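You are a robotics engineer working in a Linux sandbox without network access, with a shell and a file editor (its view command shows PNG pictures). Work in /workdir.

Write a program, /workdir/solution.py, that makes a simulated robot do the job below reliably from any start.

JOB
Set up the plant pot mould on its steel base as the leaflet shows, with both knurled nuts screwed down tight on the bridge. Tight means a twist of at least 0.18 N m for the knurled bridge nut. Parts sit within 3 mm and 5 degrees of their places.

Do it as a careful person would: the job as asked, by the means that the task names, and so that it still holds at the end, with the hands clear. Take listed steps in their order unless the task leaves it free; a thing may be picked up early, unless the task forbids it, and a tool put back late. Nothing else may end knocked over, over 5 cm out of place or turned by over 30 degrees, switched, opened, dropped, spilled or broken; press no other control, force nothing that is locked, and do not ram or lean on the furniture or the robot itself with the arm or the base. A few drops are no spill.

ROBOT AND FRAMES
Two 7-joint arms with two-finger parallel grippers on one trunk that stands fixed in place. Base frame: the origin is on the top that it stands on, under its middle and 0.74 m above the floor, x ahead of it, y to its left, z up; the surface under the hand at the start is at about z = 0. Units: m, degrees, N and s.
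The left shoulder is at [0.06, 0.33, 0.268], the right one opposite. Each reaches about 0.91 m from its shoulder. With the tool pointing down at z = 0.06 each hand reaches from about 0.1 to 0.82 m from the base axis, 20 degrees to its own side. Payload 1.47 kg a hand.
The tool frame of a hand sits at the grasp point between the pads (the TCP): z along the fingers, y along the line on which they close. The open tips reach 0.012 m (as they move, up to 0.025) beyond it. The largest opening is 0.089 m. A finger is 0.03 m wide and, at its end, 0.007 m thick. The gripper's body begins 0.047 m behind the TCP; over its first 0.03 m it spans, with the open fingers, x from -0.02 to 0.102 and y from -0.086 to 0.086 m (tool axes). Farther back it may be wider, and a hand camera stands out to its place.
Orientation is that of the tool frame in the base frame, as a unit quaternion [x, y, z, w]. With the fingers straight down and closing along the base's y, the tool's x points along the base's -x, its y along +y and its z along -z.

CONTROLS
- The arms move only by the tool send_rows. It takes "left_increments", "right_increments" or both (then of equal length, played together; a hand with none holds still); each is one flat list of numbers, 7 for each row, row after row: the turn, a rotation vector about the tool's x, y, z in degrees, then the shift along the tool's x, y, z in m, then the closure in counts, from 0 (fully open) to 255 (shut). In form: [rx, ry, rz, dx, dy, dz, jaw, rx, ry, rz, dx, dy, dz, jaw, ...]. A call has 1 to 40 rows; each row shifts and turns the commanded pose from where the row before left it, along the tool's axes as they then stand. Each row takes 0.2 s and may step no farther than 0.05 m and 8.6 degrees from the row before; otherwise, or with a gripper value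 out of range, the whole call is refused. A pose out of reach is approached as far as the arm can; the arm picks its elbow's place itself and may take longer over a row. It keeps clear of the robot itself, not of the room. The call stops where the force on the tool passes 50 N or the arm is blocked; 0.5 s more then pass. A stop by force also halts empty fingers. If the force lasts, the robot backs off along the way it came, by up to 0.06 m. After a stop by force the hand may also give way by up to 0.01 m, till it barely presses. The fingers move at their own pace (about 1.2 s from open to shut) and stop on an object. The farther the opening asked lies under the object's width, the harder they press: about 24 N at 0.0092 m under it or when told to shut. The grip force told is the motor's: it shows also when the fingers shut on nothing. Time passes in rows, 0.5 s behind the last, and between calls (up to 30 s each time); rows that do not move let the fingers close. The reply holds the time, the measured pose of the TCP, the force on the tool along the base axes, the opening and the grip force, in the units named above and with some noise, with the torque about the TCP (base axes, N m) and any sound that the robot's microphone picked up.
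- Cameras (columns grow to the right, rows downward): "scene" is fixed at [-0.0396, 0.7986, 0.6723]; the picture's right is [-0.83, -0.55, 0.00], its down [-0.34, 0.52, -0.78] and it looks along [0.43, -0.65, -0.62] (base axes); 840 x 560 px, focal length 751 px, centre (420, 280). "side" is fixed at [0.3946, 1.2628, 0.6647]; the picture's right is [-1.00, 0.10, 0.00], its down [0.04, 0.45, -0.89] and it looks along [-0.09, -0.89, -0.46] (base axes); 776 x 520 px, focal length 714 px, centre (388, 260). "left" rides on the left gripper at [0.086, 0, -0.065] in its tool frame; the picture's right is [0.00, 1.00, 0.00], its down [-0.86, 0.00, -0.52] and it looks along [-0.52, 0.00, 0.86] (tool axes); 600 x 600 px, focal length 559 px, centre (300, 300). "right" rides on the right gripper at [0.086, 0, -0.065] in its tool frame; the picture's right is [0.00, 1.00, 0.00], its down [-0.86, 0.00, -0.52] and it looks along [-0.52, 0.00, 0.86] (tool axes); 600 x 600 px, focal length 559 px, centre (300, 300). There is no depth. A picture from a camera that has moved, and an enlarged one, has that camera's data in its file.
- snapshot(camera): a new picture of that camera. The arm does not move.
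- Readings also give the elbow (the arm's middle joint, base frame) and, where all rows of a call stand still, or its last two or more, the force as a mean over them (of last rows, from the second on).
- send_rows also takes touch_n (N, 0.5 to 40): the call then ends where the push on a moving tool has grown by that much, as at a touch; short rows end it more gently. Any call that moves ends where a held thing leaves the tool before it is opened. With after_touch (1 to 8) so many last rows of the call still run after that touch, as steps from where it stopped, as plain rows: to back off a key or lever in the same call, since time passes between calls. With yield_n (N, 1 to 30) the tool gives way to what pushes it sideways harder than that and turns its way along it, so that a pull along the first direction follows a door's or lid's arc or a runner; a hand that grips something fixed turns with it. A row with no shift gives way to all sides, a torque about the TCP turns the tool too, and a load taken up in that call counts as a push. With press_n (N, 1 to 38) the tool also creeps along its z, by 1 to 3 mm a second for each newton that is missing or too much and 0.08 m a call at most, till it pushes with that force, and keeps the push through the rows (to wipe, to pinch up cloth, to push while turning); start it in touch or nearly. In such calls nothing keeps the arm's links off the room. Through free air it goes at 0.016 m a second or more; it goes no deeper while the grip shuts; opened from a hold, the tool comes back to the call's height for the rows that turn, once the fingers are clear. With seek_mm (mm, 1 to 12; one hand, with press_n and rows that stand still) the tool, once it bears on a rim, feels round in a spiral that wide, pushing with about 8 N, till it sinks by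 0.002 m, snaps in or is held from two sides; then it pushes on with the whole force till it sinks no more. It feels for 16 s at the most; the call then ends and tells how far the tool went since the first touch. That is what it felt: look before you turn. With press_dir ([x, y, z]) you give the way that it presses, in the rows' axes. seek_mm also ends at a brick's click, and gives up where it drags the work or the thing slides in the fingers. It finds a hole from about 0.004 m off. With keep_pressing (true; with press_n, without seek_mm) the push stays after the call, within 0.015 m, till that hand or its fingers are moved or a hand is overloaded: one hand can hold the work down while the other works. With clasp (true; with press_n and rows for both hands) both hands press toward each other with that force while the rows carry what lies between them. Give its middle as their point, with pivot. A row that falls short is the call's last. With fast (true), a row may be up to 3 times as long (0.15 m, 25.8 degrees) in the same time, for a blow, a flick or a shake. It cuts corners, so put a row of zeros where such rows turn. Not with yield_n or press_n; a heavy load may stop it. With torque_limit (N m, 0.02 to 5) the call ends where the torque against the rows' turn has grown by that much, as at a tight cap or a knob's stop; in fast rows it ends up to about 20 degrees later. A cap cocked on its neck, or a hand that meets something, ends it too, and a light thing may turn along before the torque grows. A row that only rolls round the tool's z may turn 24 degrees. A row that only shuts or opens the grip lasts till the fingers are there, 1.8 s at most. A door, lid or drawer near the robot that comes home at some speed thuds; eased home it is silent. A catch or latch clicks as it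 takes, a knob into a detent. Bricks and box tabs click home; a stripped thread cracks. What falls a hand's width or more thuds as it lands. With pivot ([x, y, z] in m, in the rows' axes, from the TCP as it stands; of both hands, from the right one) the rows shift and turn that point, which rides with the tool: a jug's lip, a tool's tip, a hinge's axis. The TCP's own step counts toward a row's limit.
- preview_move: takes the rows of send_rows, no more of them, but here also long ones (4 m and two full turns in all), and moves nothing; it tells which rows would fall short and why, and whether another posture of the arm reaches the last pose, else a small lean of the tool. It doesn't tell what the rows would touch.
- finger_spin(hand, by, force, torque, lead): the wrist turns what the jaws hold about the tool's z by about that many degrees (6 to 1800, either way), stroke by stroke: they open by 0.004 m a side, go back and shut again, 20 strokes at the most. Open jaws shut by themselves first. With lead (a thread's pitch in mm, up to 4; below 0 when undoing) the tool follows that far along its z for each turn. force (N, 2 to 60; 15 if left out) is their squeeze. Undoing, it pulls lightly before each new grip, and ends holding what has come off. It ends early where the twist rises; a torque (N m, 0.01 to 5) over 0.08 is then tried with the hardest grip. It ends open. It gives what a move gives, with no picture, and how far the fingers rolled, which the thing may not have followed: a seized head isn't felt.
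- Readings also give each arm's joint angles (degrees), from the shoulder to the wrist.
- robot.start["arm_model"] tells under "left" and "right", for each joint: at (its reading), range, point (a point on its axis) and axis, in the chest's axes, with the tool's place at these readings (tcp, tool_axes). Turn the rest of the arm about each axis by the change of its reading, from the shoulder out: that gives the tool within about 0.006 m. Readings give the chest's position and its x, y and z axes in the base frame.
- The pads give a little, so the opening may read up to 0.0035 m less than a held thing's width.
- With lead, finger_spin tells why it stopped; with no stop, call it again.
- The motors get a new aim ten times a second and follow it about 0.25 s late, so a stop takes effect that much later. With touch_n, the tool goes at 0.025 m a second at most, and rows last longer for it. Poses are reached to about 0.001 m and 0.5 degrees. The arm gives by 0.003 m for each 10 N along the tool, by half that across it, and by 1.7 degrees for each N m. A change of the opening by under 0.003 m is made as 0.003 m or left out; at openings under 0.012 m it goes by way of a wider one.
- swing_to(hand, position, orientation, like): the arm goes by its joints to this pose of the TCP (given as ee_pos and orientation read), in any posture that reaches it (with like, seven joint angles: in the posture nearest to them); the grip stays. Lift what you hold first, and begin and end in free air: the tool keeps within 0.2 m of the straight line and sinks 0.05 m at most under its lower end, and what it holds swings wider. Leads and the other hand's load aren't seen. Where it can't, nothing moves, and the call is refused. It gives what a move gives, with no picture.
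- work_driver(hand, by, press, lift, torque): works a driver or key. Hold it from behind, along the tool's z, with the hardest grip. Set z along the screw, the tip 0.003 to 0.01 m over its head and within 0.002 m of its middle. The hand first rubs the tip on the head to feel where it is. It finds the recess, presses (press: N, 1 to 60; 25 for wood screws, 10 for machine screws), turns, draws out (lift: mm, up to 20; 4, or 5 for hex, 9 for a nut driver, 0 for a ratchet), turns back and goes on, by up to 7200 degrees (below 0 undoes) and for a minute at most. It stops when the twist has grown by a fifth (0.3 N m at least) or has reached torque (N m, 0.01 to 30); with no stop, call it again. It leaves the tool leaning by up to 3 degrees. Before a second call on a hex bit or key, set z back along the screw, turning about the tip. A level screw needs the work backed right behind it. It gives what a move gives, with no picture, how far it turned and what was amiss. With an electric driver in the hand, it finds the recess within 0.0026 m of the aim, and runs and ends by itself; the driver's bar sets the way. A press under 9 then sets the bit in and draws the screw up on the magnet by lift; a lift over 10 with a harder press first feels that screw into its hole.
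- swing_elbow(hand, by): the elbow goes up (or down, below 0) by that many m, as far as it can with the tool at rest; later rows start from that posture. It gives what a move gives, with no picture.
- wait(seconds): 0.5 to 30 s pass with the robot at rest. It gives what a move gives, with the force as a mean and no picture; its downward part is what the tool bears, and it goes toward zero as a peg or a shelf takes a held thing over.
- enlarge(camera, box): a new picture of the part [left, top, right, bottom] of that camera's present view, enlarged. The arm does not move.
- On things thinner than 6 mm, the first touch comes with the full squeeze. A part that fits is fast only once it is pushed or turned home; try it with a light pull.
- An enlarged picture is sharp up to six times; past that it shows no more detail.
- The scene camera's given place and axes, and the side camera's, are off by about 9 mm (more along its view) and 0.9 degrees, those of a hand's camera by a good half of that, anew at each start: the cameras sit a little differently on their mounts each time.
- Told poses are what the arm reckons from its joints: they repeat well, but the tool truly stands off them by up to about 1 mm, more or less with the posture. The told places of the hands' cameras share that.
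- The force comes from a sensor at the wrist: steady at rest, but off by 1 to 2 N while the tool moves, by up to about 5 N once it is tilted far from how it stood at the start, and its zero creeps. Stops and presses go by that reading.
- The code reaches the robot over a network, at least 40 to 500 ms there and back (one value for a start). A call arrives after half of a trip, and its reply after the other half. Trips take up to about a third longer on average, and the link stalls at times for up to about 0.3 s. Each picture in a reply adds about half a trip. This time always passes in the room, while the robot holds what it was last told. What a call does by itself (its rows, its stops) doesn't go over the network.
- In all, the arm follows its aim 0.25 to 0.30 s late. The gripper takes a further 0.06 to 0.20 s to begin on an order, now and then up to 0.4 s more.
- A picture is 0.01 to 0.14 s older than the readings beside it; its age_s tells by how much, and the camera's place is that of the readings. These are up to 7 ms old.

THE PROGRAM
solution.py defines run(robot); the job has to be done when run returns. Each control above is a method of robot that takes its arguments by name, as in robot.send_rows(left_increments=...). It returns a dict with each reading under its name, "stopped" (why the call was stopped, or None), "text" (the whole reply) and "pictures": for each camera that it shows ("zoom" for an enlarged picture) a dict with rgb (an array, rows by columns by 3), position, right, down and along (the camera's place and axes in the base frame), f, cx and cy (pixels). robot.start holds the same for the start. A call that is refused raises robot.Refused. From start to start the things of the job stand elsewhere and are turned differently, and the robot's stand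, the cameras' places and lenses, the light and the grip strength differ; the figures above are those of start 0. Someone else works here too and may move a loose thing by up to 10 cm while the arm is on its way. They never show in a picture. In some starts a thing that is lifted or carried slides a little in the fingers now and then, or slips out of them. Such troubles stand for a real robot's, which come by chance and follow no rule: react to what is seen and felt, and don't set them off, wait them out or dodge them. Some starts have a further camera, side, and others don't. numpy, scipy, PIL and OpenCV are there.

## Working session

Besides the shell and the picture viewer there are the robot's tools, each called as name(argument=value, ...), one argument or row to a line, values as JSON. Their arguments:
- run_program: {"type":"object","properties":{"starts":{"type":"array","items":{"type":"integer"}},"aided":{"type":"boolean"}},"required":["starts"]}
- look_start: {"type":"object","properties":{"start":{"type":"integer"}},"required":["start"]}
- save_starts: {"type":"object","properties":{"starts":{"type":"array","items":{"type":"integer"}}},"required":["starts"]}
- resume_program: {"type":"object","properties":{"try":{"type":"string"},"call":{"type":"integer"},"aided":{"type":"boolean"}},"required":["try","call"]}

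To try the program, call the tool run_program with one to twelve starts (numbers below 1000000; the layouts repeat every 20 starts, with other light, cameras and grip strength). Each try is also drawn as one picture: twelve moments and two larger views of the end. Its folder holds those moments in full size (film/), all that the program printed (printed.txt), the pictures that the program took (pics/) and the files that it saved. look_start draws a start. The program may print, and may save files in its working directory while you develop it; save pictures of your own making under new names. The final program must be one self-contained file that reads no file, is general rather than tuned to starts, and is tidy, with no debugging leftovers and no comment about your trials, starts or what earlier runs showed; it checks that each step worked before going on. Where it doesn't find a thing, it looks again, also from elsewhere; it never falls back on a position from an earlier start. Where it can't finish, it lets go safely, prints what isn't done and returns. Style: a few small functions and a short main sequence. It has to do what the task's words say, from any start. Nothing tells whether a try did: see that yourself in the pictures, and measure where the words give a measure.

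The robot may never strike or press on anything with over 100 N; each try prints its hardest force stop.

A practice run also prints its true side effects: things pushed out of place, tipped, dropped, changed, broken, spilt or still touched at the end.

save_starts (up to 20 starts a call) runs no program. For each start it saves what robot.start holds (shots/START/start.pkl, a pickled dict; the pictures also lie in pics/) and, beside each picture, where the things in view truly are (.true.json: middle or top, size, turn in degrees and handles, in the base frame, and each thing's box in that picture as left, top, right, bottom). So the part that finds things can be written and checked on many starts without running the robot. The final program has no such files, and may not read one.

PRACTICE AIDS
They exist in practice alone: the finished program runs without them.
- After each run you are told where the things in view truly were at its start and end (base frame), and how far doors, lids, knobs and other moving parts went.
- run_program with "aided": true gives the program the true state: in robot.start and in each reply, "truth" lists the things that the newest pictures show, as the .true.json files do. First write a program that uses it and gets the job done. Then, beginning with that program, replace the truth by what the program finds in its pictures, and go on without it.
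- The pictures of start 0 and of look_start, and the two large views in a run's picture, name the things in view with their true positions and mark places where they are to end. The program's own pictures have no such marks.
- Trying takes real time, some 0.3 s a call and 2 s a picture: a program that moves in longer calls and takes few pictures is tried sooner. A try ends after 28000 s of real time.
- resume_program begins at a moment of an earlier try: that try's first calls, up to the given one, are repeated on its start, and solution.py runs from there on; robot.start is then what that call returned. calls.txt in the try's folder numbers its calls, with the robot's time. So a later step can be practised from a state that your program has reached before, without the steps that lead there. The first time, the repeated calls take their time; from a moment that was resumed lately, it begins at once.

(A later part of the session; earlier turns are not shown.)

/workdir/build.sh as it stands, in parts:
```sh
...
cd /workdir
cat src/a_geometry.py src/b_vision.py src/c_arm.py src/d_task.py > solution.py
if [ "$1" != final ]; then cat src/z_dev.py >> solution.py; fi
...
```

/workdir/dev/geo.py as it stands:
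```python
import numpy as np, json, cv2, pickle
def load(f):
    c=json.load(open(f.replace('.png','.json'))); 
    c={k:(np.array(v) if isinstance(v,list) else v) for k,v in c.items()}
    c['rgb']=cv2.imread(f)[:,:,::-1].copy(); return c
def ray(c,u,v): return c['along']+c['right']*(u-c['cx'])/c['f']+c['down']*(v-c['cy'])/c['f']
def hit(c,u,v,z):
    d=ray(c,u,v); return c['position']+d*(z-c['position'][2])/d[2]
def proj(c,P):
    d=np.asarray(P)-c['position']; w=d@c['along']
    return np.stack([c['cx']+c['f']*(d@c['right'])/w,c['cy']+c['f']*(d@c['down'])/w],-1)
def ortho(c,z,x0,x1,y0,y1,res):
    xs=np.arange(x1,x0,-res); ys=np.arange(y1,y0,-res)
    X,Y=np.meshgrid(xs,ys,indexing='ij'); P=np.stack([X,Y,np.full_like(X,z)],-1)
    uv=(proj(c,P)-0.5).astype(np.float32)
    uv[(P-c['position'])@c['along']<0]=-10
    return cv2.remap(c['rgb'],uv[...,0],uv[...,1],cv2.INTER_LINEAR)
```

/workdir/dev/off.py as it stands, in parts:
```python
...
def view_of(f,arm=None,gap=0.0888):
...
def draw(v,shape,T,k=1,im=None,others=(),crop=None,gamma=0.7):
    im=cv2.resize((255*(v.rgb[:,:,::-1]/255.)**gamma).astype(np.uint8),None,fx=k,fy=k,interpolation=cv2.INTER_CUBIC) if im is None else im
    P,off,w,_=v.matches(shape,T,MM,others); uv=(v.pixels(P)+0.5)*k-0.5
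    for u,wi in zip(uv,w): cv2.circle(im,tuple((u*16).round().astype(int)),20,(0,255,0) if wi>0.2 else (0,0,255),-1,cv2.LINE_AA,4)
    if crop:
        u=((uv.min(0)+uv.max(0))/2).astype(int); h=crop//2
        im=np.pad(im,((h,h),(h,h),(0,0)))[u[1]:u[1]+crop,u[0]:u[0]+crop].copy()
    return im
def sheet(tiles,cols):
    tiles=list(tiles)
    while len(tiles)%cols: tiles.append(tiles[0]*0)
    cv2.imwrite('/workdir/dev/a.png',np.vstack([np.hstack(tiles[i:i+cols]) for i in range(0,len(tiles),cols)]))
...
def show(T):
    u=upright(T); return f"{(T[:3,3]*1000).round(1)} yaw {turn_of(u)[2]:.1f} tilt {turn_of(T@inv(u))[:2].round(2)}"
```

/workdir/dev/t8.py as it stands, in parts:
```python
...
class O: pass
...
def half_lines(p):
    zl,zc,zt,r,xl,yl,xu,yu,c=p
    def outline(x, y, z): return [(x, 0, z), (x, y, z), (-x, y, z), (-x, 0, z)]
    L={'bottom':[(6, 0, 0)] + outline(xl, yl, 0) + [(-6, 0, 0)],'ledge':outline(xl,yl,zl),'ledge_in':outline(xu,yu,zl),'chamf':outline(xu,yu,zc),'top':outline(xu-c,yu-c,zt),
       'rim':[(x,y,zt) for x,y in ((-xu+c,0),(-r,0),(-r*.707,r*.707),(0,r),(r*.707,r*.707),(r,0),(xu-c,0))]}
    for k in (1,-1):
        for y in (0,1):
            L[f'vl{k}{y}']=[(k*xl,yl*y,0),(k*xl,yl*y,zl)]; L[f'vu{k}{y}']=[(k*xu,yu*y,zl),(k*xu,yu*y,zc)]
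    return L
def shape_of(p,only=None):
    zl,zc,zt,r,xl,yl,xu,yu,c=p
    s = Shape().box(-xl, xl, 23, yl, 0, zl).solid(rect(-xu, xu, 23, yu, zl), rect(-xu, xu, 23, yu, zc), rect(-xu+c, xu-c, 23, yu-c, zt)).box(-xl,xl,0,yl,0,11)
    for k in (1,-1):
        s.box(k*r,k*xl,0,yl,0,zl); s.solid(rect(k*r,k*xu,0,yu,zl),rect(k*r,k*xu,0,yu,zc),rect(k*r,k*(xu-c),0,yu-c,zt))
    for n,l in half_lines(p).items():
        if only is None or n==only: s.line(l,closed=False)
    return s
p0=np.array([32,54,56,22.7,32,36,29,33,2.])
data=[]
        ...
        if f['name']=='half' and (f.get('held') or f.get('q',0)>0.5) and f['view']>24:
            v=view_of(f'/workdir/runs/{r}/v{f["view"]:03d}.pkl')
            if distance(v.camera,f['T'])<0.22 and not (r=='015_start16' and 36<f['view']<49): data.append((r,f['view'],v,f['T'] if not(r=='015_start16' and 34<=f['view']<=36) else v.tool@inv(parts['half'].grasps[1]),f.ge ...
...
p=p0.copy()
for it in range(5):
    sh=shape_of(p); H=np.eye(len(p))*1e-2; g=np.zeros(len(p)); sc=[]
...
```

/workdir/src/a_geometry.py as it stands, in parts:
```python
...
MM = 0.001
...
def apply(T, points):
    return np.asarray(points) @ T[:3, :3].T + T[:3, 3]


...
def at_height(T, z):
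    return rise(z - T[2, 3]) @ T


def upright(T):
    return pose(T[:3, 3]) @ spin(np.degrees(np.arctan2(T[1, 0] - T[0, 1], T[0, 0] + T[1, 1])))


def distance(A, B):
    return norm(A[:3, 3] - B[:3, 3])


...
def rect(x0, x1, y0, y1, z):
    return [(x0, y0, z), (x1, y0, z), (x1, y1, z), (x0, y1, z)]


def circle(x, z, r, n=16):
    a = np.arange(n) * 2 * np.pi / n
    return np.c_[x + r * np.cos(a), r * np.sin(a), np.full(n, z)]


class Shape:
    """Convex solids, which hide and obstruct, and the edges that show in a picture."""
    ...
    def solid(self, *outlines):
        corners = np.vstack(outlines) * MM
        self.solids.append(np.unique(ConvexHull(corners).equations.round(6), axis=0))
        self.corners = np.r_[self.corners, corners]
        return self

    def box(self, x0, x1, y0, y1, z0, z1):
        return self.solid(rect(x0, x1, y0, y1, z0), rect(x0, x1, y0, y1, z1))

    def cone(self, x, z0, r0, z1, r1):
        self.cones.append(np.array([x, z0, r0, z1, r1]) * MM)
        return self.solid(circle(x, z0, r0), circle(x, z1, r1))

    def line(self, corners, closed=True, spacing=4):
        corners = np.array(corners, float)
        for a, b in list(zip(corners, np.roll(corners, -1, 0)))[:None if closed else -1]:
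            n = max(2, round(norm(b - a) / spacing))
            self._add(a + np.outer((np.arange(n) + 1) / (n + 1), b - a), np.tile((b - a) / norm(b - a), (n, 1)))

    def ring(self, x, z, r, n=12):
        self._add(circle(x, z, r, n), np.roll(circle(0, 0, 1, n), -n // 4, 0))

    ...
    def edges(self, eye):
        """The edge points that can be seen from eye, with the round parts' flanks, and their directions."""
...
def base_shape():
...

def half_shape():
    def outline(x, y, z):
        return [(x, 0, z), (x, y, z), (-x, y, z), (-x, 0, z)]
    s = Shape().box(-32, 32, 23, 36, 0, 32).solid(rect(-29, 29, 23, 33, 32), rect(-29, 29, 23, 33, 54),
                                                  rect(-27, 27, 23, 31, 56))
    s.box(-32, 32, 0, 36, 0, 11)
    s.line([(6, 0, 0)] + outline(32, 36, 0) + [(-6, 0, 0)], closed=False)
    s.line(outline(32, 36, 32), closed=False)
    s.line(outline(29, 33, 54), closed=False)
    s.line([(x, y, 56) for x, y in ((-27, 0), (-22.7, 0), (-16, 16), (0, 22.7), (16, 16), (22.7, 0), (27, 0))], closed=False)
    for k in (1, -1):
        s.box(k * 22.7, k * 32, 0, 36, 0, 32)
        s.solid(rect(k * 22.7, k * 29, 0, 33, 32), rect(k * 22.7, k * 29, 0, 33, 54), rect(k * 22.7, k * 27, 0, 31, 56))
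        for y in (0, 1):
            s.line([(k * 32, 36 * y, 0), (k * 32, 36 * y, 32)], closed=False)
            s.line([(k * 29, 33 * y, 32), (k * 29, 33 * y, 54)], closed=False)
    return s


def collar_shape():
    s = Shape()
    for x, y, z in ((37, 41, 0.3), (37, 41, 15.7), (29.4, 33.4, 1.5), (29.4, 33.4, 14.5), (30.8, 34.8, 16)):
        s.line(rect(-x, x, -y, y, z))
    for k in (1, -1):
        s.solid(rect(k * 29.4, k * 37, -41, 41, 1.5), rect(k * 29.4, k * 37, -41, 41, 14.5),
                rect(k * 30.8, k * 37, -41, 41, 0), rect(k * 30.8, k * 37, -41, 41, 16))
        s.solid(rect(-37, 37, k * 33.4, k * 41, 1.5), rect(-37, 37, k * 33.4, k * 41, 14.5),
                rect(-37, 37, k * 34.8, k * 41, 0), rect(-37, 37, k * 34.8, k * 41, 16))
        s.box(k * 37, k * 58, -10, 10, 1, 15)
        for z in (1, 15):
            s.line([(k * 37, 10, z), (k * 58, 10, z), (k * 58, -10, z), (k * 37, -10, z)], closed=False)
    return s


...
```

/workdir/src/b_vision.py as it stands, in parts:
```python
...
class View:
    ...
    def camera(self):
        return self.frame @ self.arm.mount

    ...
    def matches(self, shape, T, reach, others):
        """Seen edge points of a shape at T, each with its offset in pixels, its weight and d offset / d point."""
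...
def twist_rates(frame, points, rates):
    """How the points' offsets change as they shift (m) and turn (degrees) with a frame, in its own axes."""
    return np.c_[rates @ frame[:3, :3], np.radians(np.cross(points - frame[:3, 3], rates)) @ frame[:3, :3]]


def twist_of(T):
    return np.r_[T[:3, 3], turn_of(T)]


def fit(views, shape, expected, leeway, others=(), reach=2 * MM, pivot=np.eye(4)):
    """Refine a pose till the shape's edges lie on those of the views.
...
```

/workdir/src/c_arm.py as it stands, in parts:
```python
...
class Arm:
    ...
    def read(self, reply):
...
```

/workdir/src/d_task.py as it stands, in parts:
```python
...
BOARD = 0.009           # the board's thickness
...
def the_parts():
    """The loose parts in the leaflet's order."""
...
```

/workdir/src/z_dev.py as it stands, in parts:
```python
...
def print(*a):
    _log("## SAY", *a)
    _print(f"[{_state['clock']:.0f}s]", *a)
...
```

View /workdir/dev/a.png

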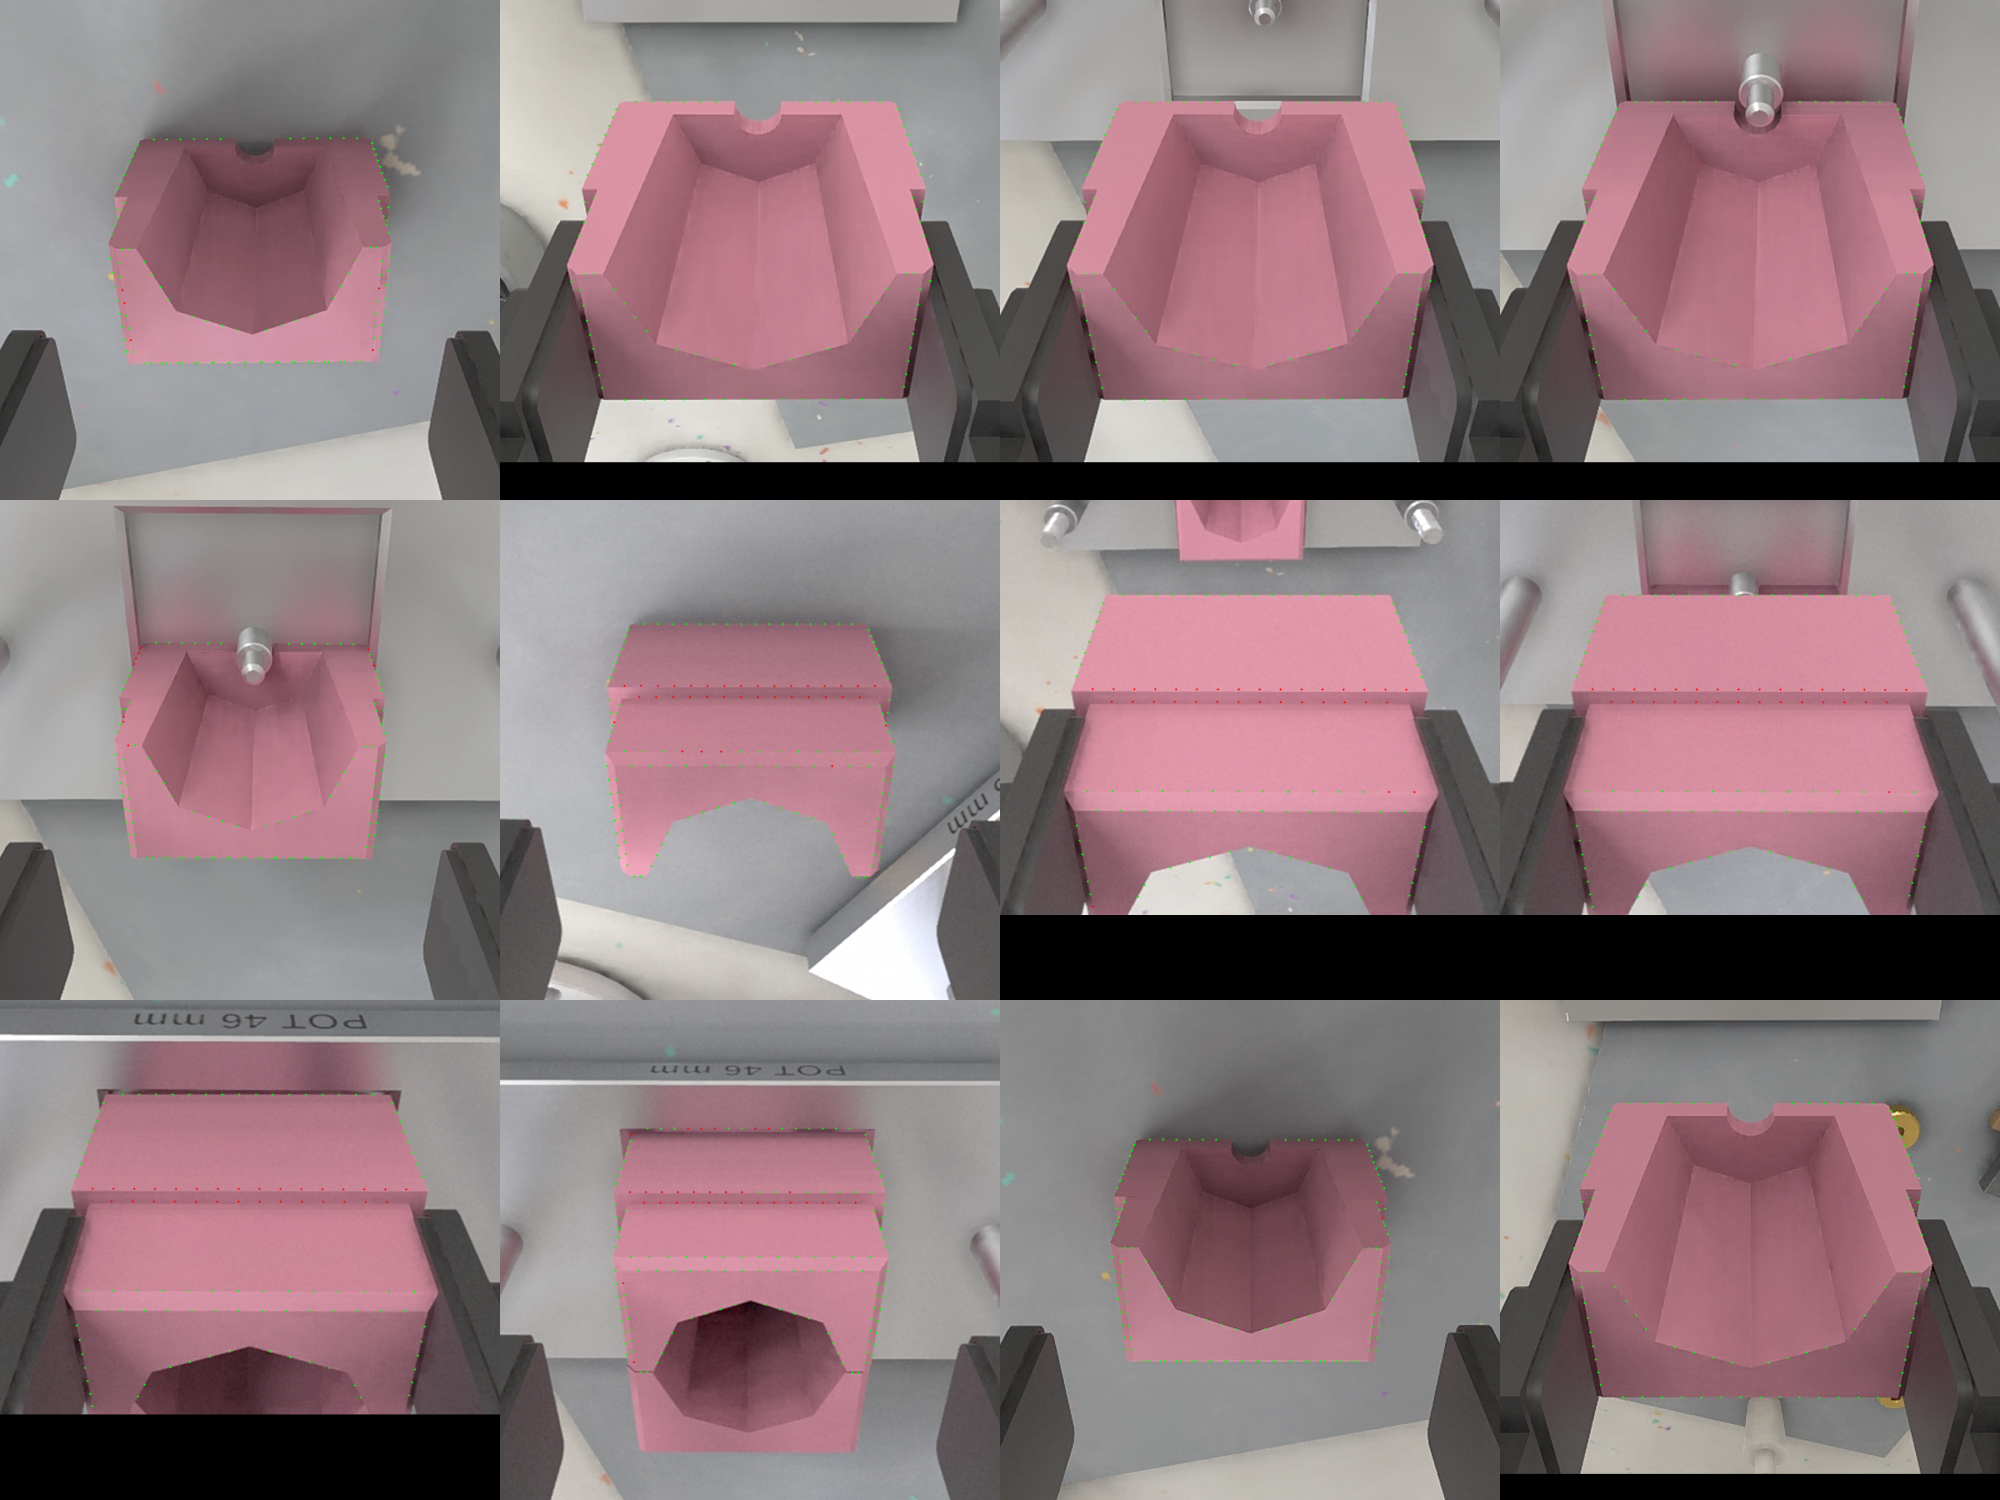

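```bash
cd /workdir && python3 - <<'EOF'
s=open('dev/t8.py').read()
s=s.replace("zl,zc,zt,r,xl,yl,xu,yu,c=p","zl,zc,zt,r,xl,yl,xu,yu,c,zb=p")
s=s.replace("'bottom':[(6, 0, 0)] + outline(xl, yl, 0) + [(-6, 0, 0)]","'b1':[(6,0,0),(31,0,0)],'b2':[(-6,0,0),(-31,0,0)],'bottom':outline(xl, yl, zb)")
s=s.replace("p0=np.array([32,54,56,22.7,32,36,29,33,2.])","p0=np.array([34,54,56,23,32,36,29,33,2.,1])")
open('dev/t8.py','w').write(s)
EOF
cd dev && python3 t8.py
```

```text
21
[34.   53.92 55.96 22.9  32.   36.05 29.   33.07  2.    0.96] [0.91 0.98 0.98 0.98 0.88 0.91 0.94 0.97 0.97 0.91 0.96 0.98 0.98 0.98 0.81 0.83 0.88 0.79 0.85 0.8  0.82]
[34.   53.91 55.96 22.89 32.   36.07 29.   33.08  2.    0.96] [0.91 0.98 0.98 0.98 0.88 0.9  0.94 0.97 0.97 0.92 0.96 0.98 0.98 0.98 0.85 0.85 0.88 0.97 0.97 0.97 0.85]
[34.   53.91 55.96 22.89 32.   36.07 29.   33.08  2.    0.95] [0.91 0.98 0.98 0.98 0.88 0.9  0.94 0.97 0.97 0.93 0.96 0.98 0.98 0.98 0.85 0.85 0.88 0.97 0.94 0.97 0.86]
[34.   53.92 55.96 22.89 32.   36.07 29.   33.08  2.    0.95] [0.91 0.98 0.98 0.98 0.88 0.91 0.94 0.97 0.97 0.92 0.96 0.98 0.98 0.98 0.88 0.83 0.87 0.97 0.94 0.97 0.87]
[34.   53.92 55.96 22.89 32.   36.07 29.   33.08  2.    0.95] [0.91 0.98 0.98 0.98 0.88 0.91 0.94 0.97 0.97 0.92 0.96 0.98 0.98 0.98 0.88 0.83 0.87 0.97 0.94 0.97 0.88]
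```

```bash
cd /workdir && python3 - <<'EOF'
s=open('dev/t8.py').read()
s=s.replace("zl,zc,zt,r,xl,yl,xu,yu,c,zb=p","zl,zc,zt,r,xl,yl,xu,yu,c,zb,zf,rf=p")
s=s.replace("    for k in (1,-1):\n        for y in (0,1):","    L['floor']=[(x,y,zf) for x,y in ((-rf,0),(-rf*.707,rf*.707),(0,rf),(rf*.707,rf*.707),(rf,0))]\n    for k in (1,-1):\n        L[f'c{k}']=[(k*r,0,zt),(k*rf,0,zf),(k*6,0,zf)]\n        for y in (0,1):")
s=s.replace("29,33,2.,1])","29,33,2.,1,ZF,RF])").replace("box(-xl,xl,0,yl,0,11)","box(-xl,xl,0,yl,0,zf-.5)")
s=s.replace("p0=np.array","ZF,RF=float(sys.argv[1]),float(sys.argv[2])\np0=np.array").replace("for it in range(5)","for it in range(6)")
open('dev/t8.py','w').write(s)
EOF
cd dev && python3 t8.py 6 18 | tail -2 & (cd /workdir/dev; sleep 1; python3 t8.py 8 18 | tail -2); wait
```

```text
[34.   53.92 55.96 22.87 32.   36.06 29.   33.07  2.    0.95  6.1  18.84] [0.89 0.98 0.93 0.98 0.9  0.82 0.81 0.84 0.84 0.79 0.94 0.97 0.96 0.95 0.9  0.84 0.78 0.79 0.79 0.79 0.73]
[34.   53.92 55.96 22.87 32.   36.06 29.   33.07  2.    0.95  6.1  18.84] [0.89 0.98 0.93 0.98 0.9  0.82 0.81 0.84 0.84 0.79 0.94 0.97 0.96 0.95 0.89 0.83 0.78 0.79 0.79 0.79 0.73]
[34.   53.92 55.96 22.87 32.   36.06 29.   33.07  2.    0.95  6.11 18.84] [0.89 0.98 0.93 0.98 0.91 0.82 0.81 0.84 0.84 0.79 0.94 0.97 0.96 0.95 0.9  0.84 0.78 0.79 0.79 0.79 0.73]
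[34.   53.92 55.96 22.87 32.   36.06 29.   33.07  2.    0.95  6.11 18.84] [0.89 0.98 0.93 0.98 0.9  0.82 0.81 0.84 0.84 0.79 0.94 0.97 0.96 0.95 0.9  0.83 0.78 0.79 0.79 0.79 0.73]
```

```bash
cd /workdir && cp -r src dev/src_015 && python3 - <<'EOF'
s=open('src/a_geometry.py').read()
a=s.index("def half_shape():"); b=s.index("def collar_shape():")
s=s[:a]+'''def half_shape():
    def outside(x, y, z):
        return [(x, 0, z), (x, y, z), (0, y, z), (-x, y, z), (-x, 0, z)]

    def inside(z):
        return circle(0, z, 18.4 + 0.08 * z, 8)[:5]
    s = Shape().box(-32, 32, 0, 36, 0, 6)
    lower = [inside(6), outside(32, 36, 1), outside(32, 36, 34)]
    upper = [inside(56), outside(29, 33, 34), outside(29, 33, 54), outside(27, 31, 56)]
    for outlines, i in itertools.product((lower, upper), range(4)):
        s.solid(inside(34)[i:i + 2], *(outline[i:i + 2] for outline in outlines))
    for outline in lower + upper:
        s.line(outline, closed=False)
    for k in (1, -1):
        s.line([(k * x, 0, z) for x, z in ((6, 6), (18.9, 6), (22.9, 56), (27, 56))], closed=False)
        s.line([(k * 6, 0, 0), (k * 32, 0, 0), (k * 32, 0, 34)], closed=False)
        for x, y, z0, z1 in ((32, 36, 1, 34), (29, 33, 34, 54), (29, 0, 34, 54)):
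            s.line([(k * x, y, z0), (k * x, y, z1)], closed=False)
    return s


'''+s[b:]
open('src/a_geometry.py','w').write(s)
EOF
cat > dev/t9.py <<'EOF'
from off import *
class O: pass
parts={p.name:p for p in the_parts()}; parts['base']=O(); parts['base'].shape=base_shape()
def others_of(f,name):
    out=[]
    for n,T in f['others']:
        o=O(); o.shape=parts[n].shape; o.pose=T; out.append(o)
    return out
tiles=[]
for a in sys.argv[2:]:
    r,n=a.split(':'); name=sys.argv[1]
    f=[f for f in pickle.load(open(f'/workdir/runs/{r}/fits.pkl','rb')) if f['view']==int(n) and f['name']==name][-1]
    v=view_of(f'/workdir/runs/{r}/v{int(n):03d}.pkl'); o=others_of(f,name)
    T,sh=fit([v],parts[name].shape,f['T'],[2,2,2,1,1,1],o); print(a,show(T),sh)
    tiles.append(draw(v,parts[name].shape,T,2,others=o,crop=1000))
sheet(tiles,2)
EOF
grep -E "settle v.* base" runs/015_start9/log.txt | head -12 | cut -c1-150; cd dev; python3 t9.py base 015_start16:29 015_start16:31
```

```text
[122s 204r]    settle v20 base q 0.59 [179.9 163.7   8.5] yaw 3.9 tilt [-0.04 -0.88] by [-3.5  0.4 -0.5 -0.1 -0.9 -0.1]
[122s 204r]    settle v20 base q 0.59 [179.9 163.7   8.5] yaw 3.9 tilt [-0.03 -0.87] by [-3.4  2.  -0.5 -0.1 -0.9 -0.1]
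[122s 204r]    settle v18 base q 0.59 [180.1 165.4   8.8] yaw 3.6 tilt [-0.08 -0.71] by [-3.4 -1.3 -0.2 -0.1 -0.7 -0.4]
[122s 204r]    settle v18 base q 0.59 [180.2 165.4   8.8] yaw 3.6 tilt [-0.09 -0.73] by [-3.1  2.1 -0.2 -0.1 -0.7 -0.4]
[161s 265r]    settle v21 base q 0.54 [180.7 165.4   8.4] yaw 3.9 tilt [-0.13 -0.71] by [ 0.9  1.7 -0.1 -0.1  0.2 -0.1]
[169s 275r]    settle v22 base q 0.44 [180.7 165.3   8.5] yaw 3.9 tilt [-0.11 -0.75] by [-0.1 -0.1  0.1  0.  -0.   0. ]
[210s 341r]    settle v26 base q 0.61 [225.5 124.5   8.7] yaw 21.2 tilt [ 0.   -0.54] by [-2.5  1.9 -0.3 -0.2 -0.5  1.2]
[210s 342r]    settle v24 base q 0.65 [225.  125.7   8.8] yaw 20.8 tilt [-0.1  -0.39] by [ 2.1  1.5 -0.2 -0.2 -0.3  0.8]
[210s 342r]    settle v24 base q 0.12 [263.5 103.5   8.9] yaw 0.1 tilt [ 0. -0.] by [ 0.1 -0.1 -0.1  0.  -0.   0.1]
[210s 342r]    settle v26 base q 0.11 [248.5 118.6   8.9] yaw 19.9 tilt [ 0. -0.] by [ 0.  -0.  -0.1  0.  -0.  -0.1]
[263s 422r]    settle v29 base q 0.74 [225.7 125.6   8.6] yaw 21.1 tilt [-0.1  -0.81] by [ 0.6 -0.3 -0.3 -0.2 -0.4  0.3]
[271s 443r]    settle v30 base q 0.79 [225.6 125.7   9.2] yaw 21.0 tilt [ 0.02 -0.66] by [-0.   0.1  0.6  0.2  0.1 -0.1]
015_start16:29 [266.3 171.8   9.9] yaw 165.1 tilt [-0.04  0.19] 0.8131448815655365
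015_start16:31 [266.4 171.7  10.4] yaw 165.1 tilt [0.15 0.21] 0.8408288072989824
```

View /workdir/dev/a.png

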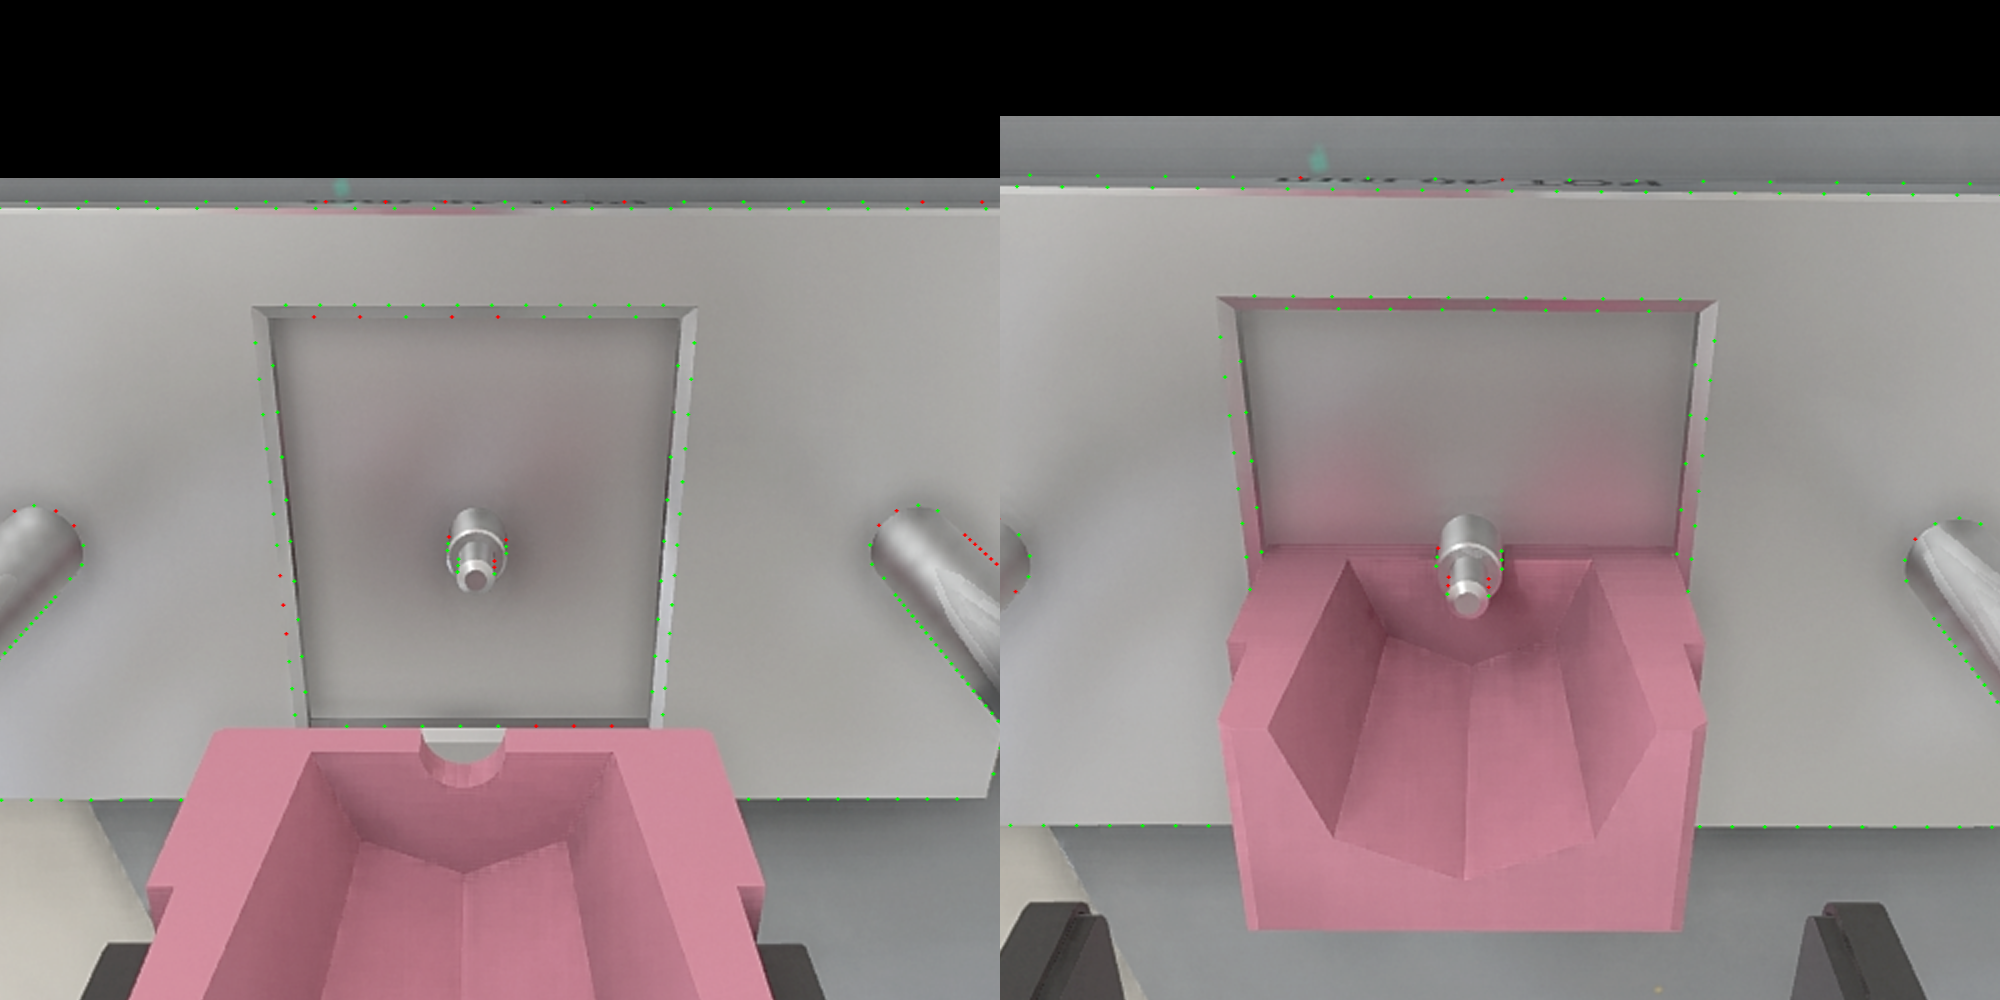

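```bash
cd /workdir/dev; python3 t9.py collar 015_start16:51 015_start16:53 && cp a.png b1.png && python3 t9.py core 015_start16:56 015_start16:60 && cp a.png b2.png && python3 -c "
import cv2,numpy as np
cv2.imwrite('a.png',cv2.resize(np.vstack([cv2.imread('b1.png'),cv2.imread('b2.png')]),None,fx=.8,fy=.8,interpolation=cv2.INTER_AREA))"
```

```text
015_start16:51 [357.3 426.3   8.6] yaw 140.3 tilt [-0.39 -0.03] 0.6538453326372333
015_start16:53 [266.4 172.8  83.4] yaw 166.0 tilt [-0.21  0.53] 0.7812453837279197
015_start16:56 [ 389.7 -215.5    9.7] yaw 0.0 tilt [-0.2   0.39] 0.7308010414664481
015_start16:60 [267.1 171.3  31.8] yaw -44.7 tilt [-0.29  0.39] 0.5236258440564533
```

View /workdir/dev/a.png

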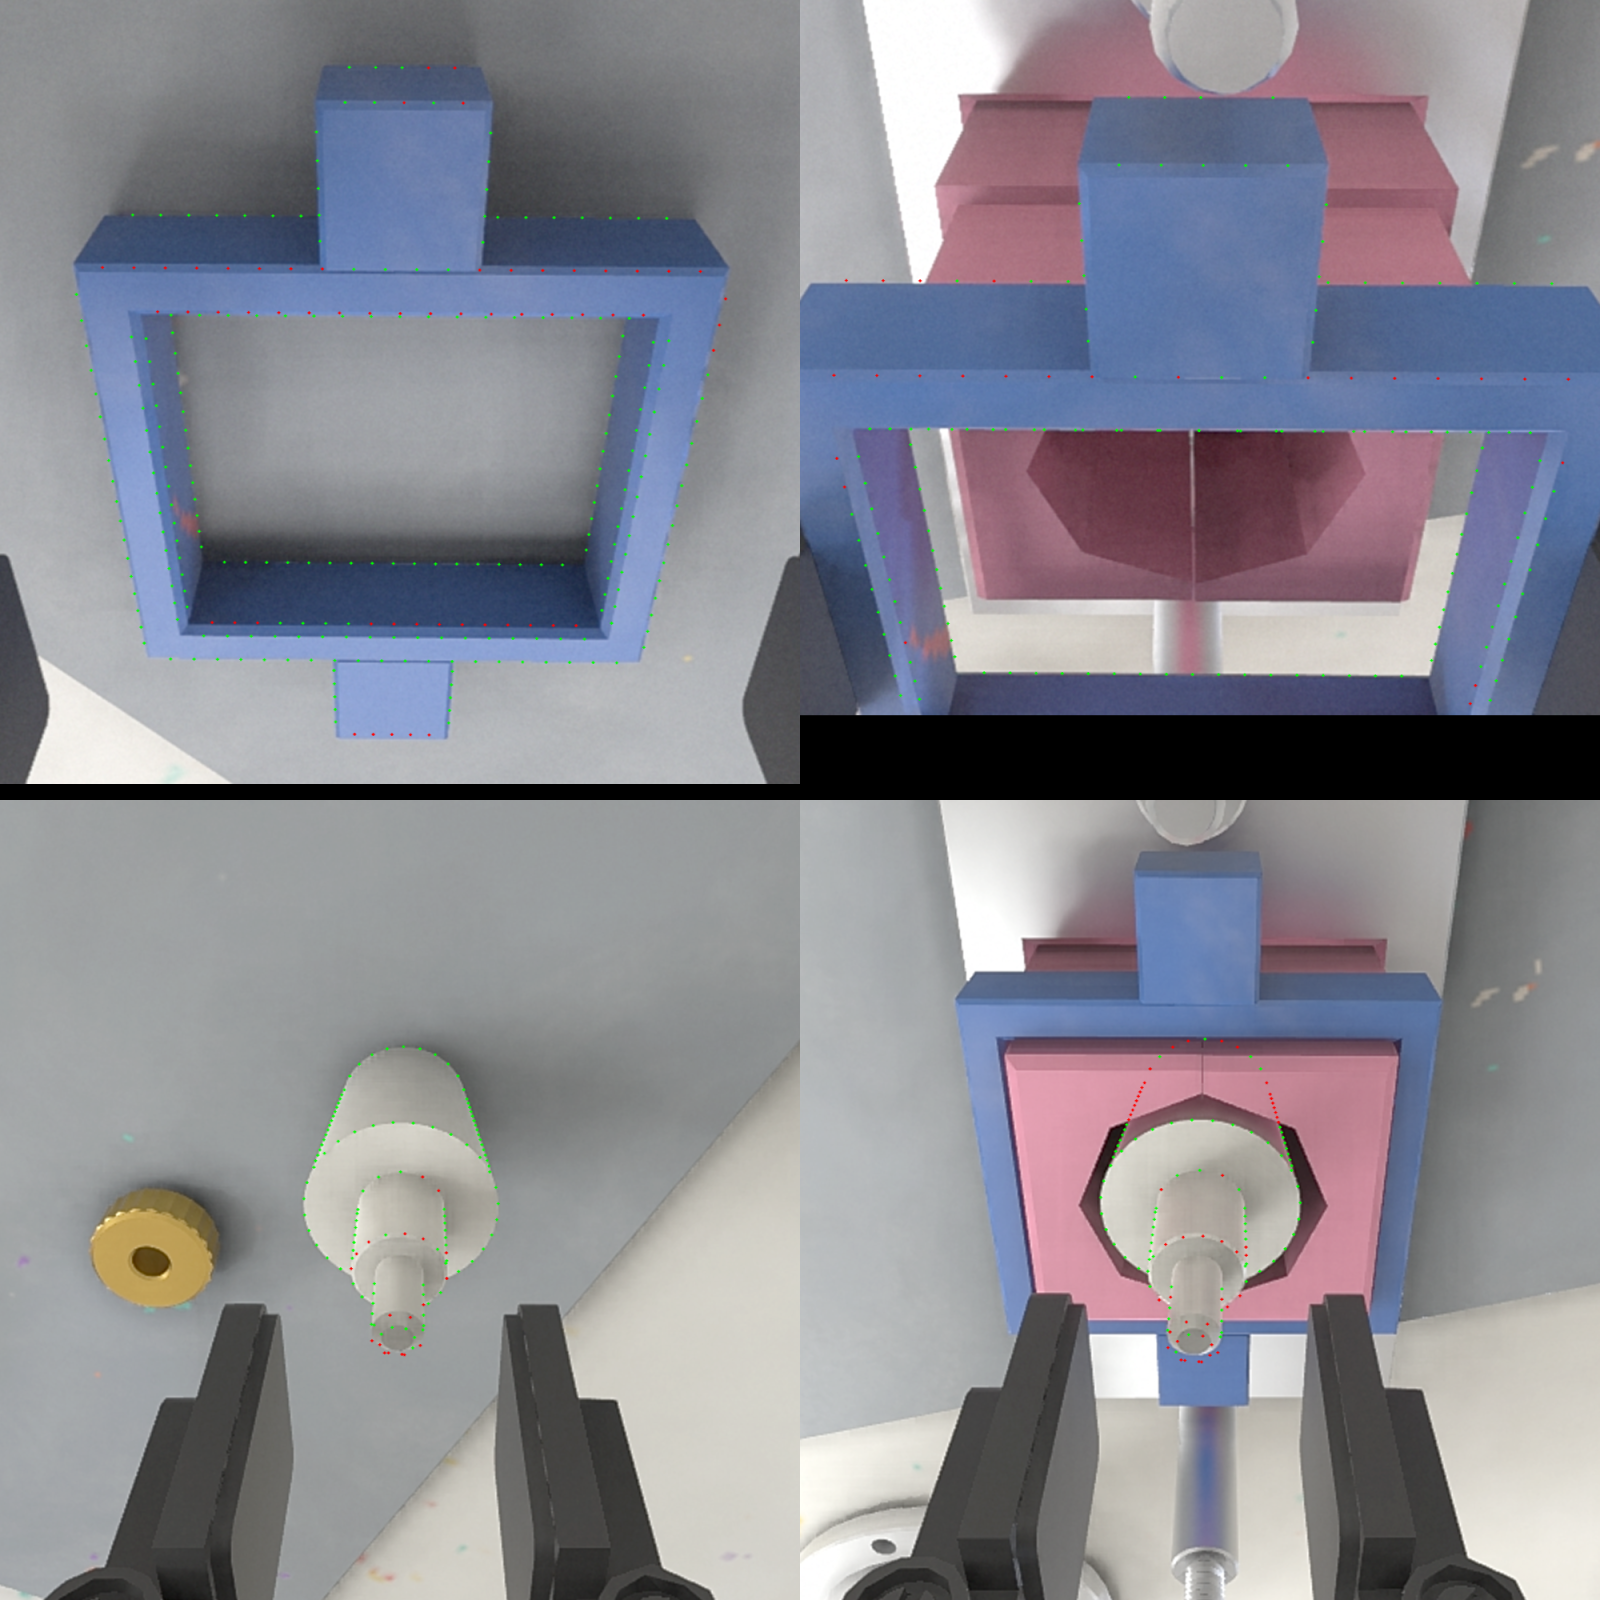

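```bash
cd /workdir && cat > dev/t10.py <<'EOF'
from off import *
from scipy.spatial import cKDTree
class O: pass
parts={p.name:p for p in the_parts()}; parts['base']=O(); parts['base'].shape=base_shape()
def collar(p):
    xo,yo,zo0,zo1,xi,yi,zi0,zi1,xc,yc,xt,yt,zt0,zt1,h=p
    s = Shape()
    for x, y, z in ((xo, yo, zo0), (xo, yo, zo1), (xi, yi, zi0), (xi, yi, zi1), (xc, yc, h)): s.line(rect(-x, x, -y, y, z))
    for k in (1, -1):
        s.solid(rect(k*xi,k*xo,-yo,yo,zi0),rect(k*xi,k*xo,-yo,yo,zi1),rect(k*xc,k*(xo-1),1-yo,yo-1,0),rect(k*xc,k*(xo-1),1-yo,yo-1,h))
        s.solid(rect(-xo,xo,k*yi,k*yo,zi0),rect(-xo,xo,k*yi,k*yo,zi1),rect(1-xo,xo-1,k*yc,k*(yo-1),0),rect(1-xo,xo-1,k*yc,k*(yo-1),h))
        s.box(k*xo,k*xt,-yt,yt,zt0,zt1)
        for z in (zt0,zt1): s.line([(k*xo,yt,z),(k*xt,yt,z),(k*xt,-yt,z),(k*xo,-yt,z)],closed=False)
    return s
def core(p):
    r0,z0,r1,z1,r2,z2,r3,z3,r4,z4=p
    s = Shape().cone(0,z0,r0,z1,r1).cone(0,z1,r2,z2,r2).cone(0,z2+.3,r3,z3,r3)
    for z, r, n in ((z0,r0,24),(z1,r1,32),(z1,r2,12),(z2,r2,16),(z3,r3,8),(z4,r4,8)): s.ring(0, z, r, n)
    return s
def bridge(p):
    x,y,z0,z1,r,h,r2,z2=p
    s = Shape().box(-x, x, -y, y, z0, z1-.1)
    for z in (z0, z1): s.line(rect(-x, x, -y, y, z), spacing=5)
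    for c in (-75, 0, 75): s.ring(c, h, r)
    return s
M={'collar':(collar,[37,41,1,15,29.4,33.4,1.5,14.5,30.8,34.8,58,10,1.5,14.5,16],[1,14]),'core':(core,[14,0.3,18,45,8,65,4,80,2.7,81.3],[]),'bridge':(bridge,[92,12,.5,11.3,6.6,12,4.5,10],[1])}
name=sys.argv[1]; mk,p,fixed=M[name]; p=np.array(p,float)
data=[]
for r in ('015_start16','015_start9'):
    fits=pickle.load(open(f'/workdir/runs/{r}/fits.pkl','rb')); seen=set()
    for f in fits:
        if f['name']==name and (f.get('held') or f.get('q',0)>0.5) and f['view']>14 and f['view'] not in seen and (f.get('held') or f['T'][2,3]<0.021):
            v=view_of(f'/workdir/runs/{r}/v{f["view"]:03d}.pkl'); seen.add(f['view'])
            if distance(v.camera,f['T'])<0.36: data.append([r,f['view'],v,f['T'],f.get('held')])
print([(d[1],d[4]) for d in data])
for it in range(7):
    sh=mk(p); H=np.eye(len(p))*1; g=np.zeros(len(p)); sc=[]; shs=[mk(p+0.01*e) for e in np.eye(len(p))]
    for d in data:
        r,n,v,T,held=d
        T0=T if held else at_height(upright(T),0.019 if name=='bridge' else BOARD)
        T,share=fit([v],sh,T0,[1,1,.7,0.3,0.3,0.5],[],reach=2*MM); d[3]=T; sc.append(share)
        P,off,w,rates=v.matches(sh,T,1.2*MM,[]); w=w/(2+0.3*norm(rates*MM,axis=1)**2)
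        loc=apply(inv(T),P); eye=apply(inv(T),v.camera[:3,3]); Jp=[]
        for s2 in shs:
            Q=s2.edges(eye)[0]; dist,i=cKDTree(Q).query(loc)
            Jp.append((((Q[i]-loc)@T[:3,:3].T)*rates).sum(1)/0.01*(dist<5e-5))
        Jp=np.transpose(Jp); Jt=twist_rates(T,P,rates)
        A=Jt.T*w@Jt+np.diag(1/np.square([MM,MM,.5*MM,.3,.3,.5])); B=Jt.T*w@Jp
        gt=Jt.T*w@off-twist_of(inv(T0)@T)/np.square([MM,MM,.5*MM,.3,.3,.5])
        H+=Jp.T*w@Jp-B.T@np.linalg.solve(A,B); g+=Jp.T*w@off-B.T@np.linalg.solve(A,gt)
    for k in fixed: H[k,k]+=1e6
    p=p+np.linalg.solve(H,g); print(p,np.round(np.mean(sc),2))
print('sd',np.sqrt(np.diag(inv(H))),np.round(sc,2))
sh=mk(p)
sheet([cv2.resize(draw(v,sh,T,2,crop=900),(640,640),interpolation=cv2.INTER_AREA) for r,n,v,T,held in data[1:7]],3)
EOF
cd dev && (python3 t10.py collar | tail -3; python3 t10.py bridge | tail -3; python3 t10.py core | tail -3)
```

```text
[37.07 41.    0.98 15.15 29.41 33.55  1.15 14.68 30.49 34.72 58.09 10.    1.26 15.3  16.  ] 0.84
[37.07 41.    0.97 15.15 29.41 33.56  1.14 14.67 30.48 34.73 58.09 10.    1.24 15.29 16.  ] 0.84
sd [0.09 0.   0.2  0.11 0.08 0.06 0.14 0.11 0.1  0.08 0.14 0.07 0.44 0.21 0.  ] [0.55 0.97 0.78 0.95 0.64 0.96 0.93 0.94]
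[92.15 12.    1.04 10.92  6.63 11.91  4.5  10.  ] 0.86
[92.16 12.    1.14 10.89  6.63 11.9   4.5  10.  ] 0.86
sd [0.46 0.   0.99 0.28 0.05 0.22 1.   1.  ] [0.82 0.75 0.89 0.9  0.9  0.79 0.8  0.9  0.9  0.93 0.89]
[14.15  1.04 18.06 45.4   8.07 64.94  4.04 80.    2.46 81.53] 0.78
[14.14  1.08 18.06 45.42  8.07 64.95  4.04 80.01  2.46 81.53] 0.79
sd [0.11 0.54 0.08 0.36 0.07 0.31 0.06 0.3  0.11 0.28] [0.81 0.86 0.75 0.88 0.64 0.79 0.84 0.76 0.89 0.7 ]
```

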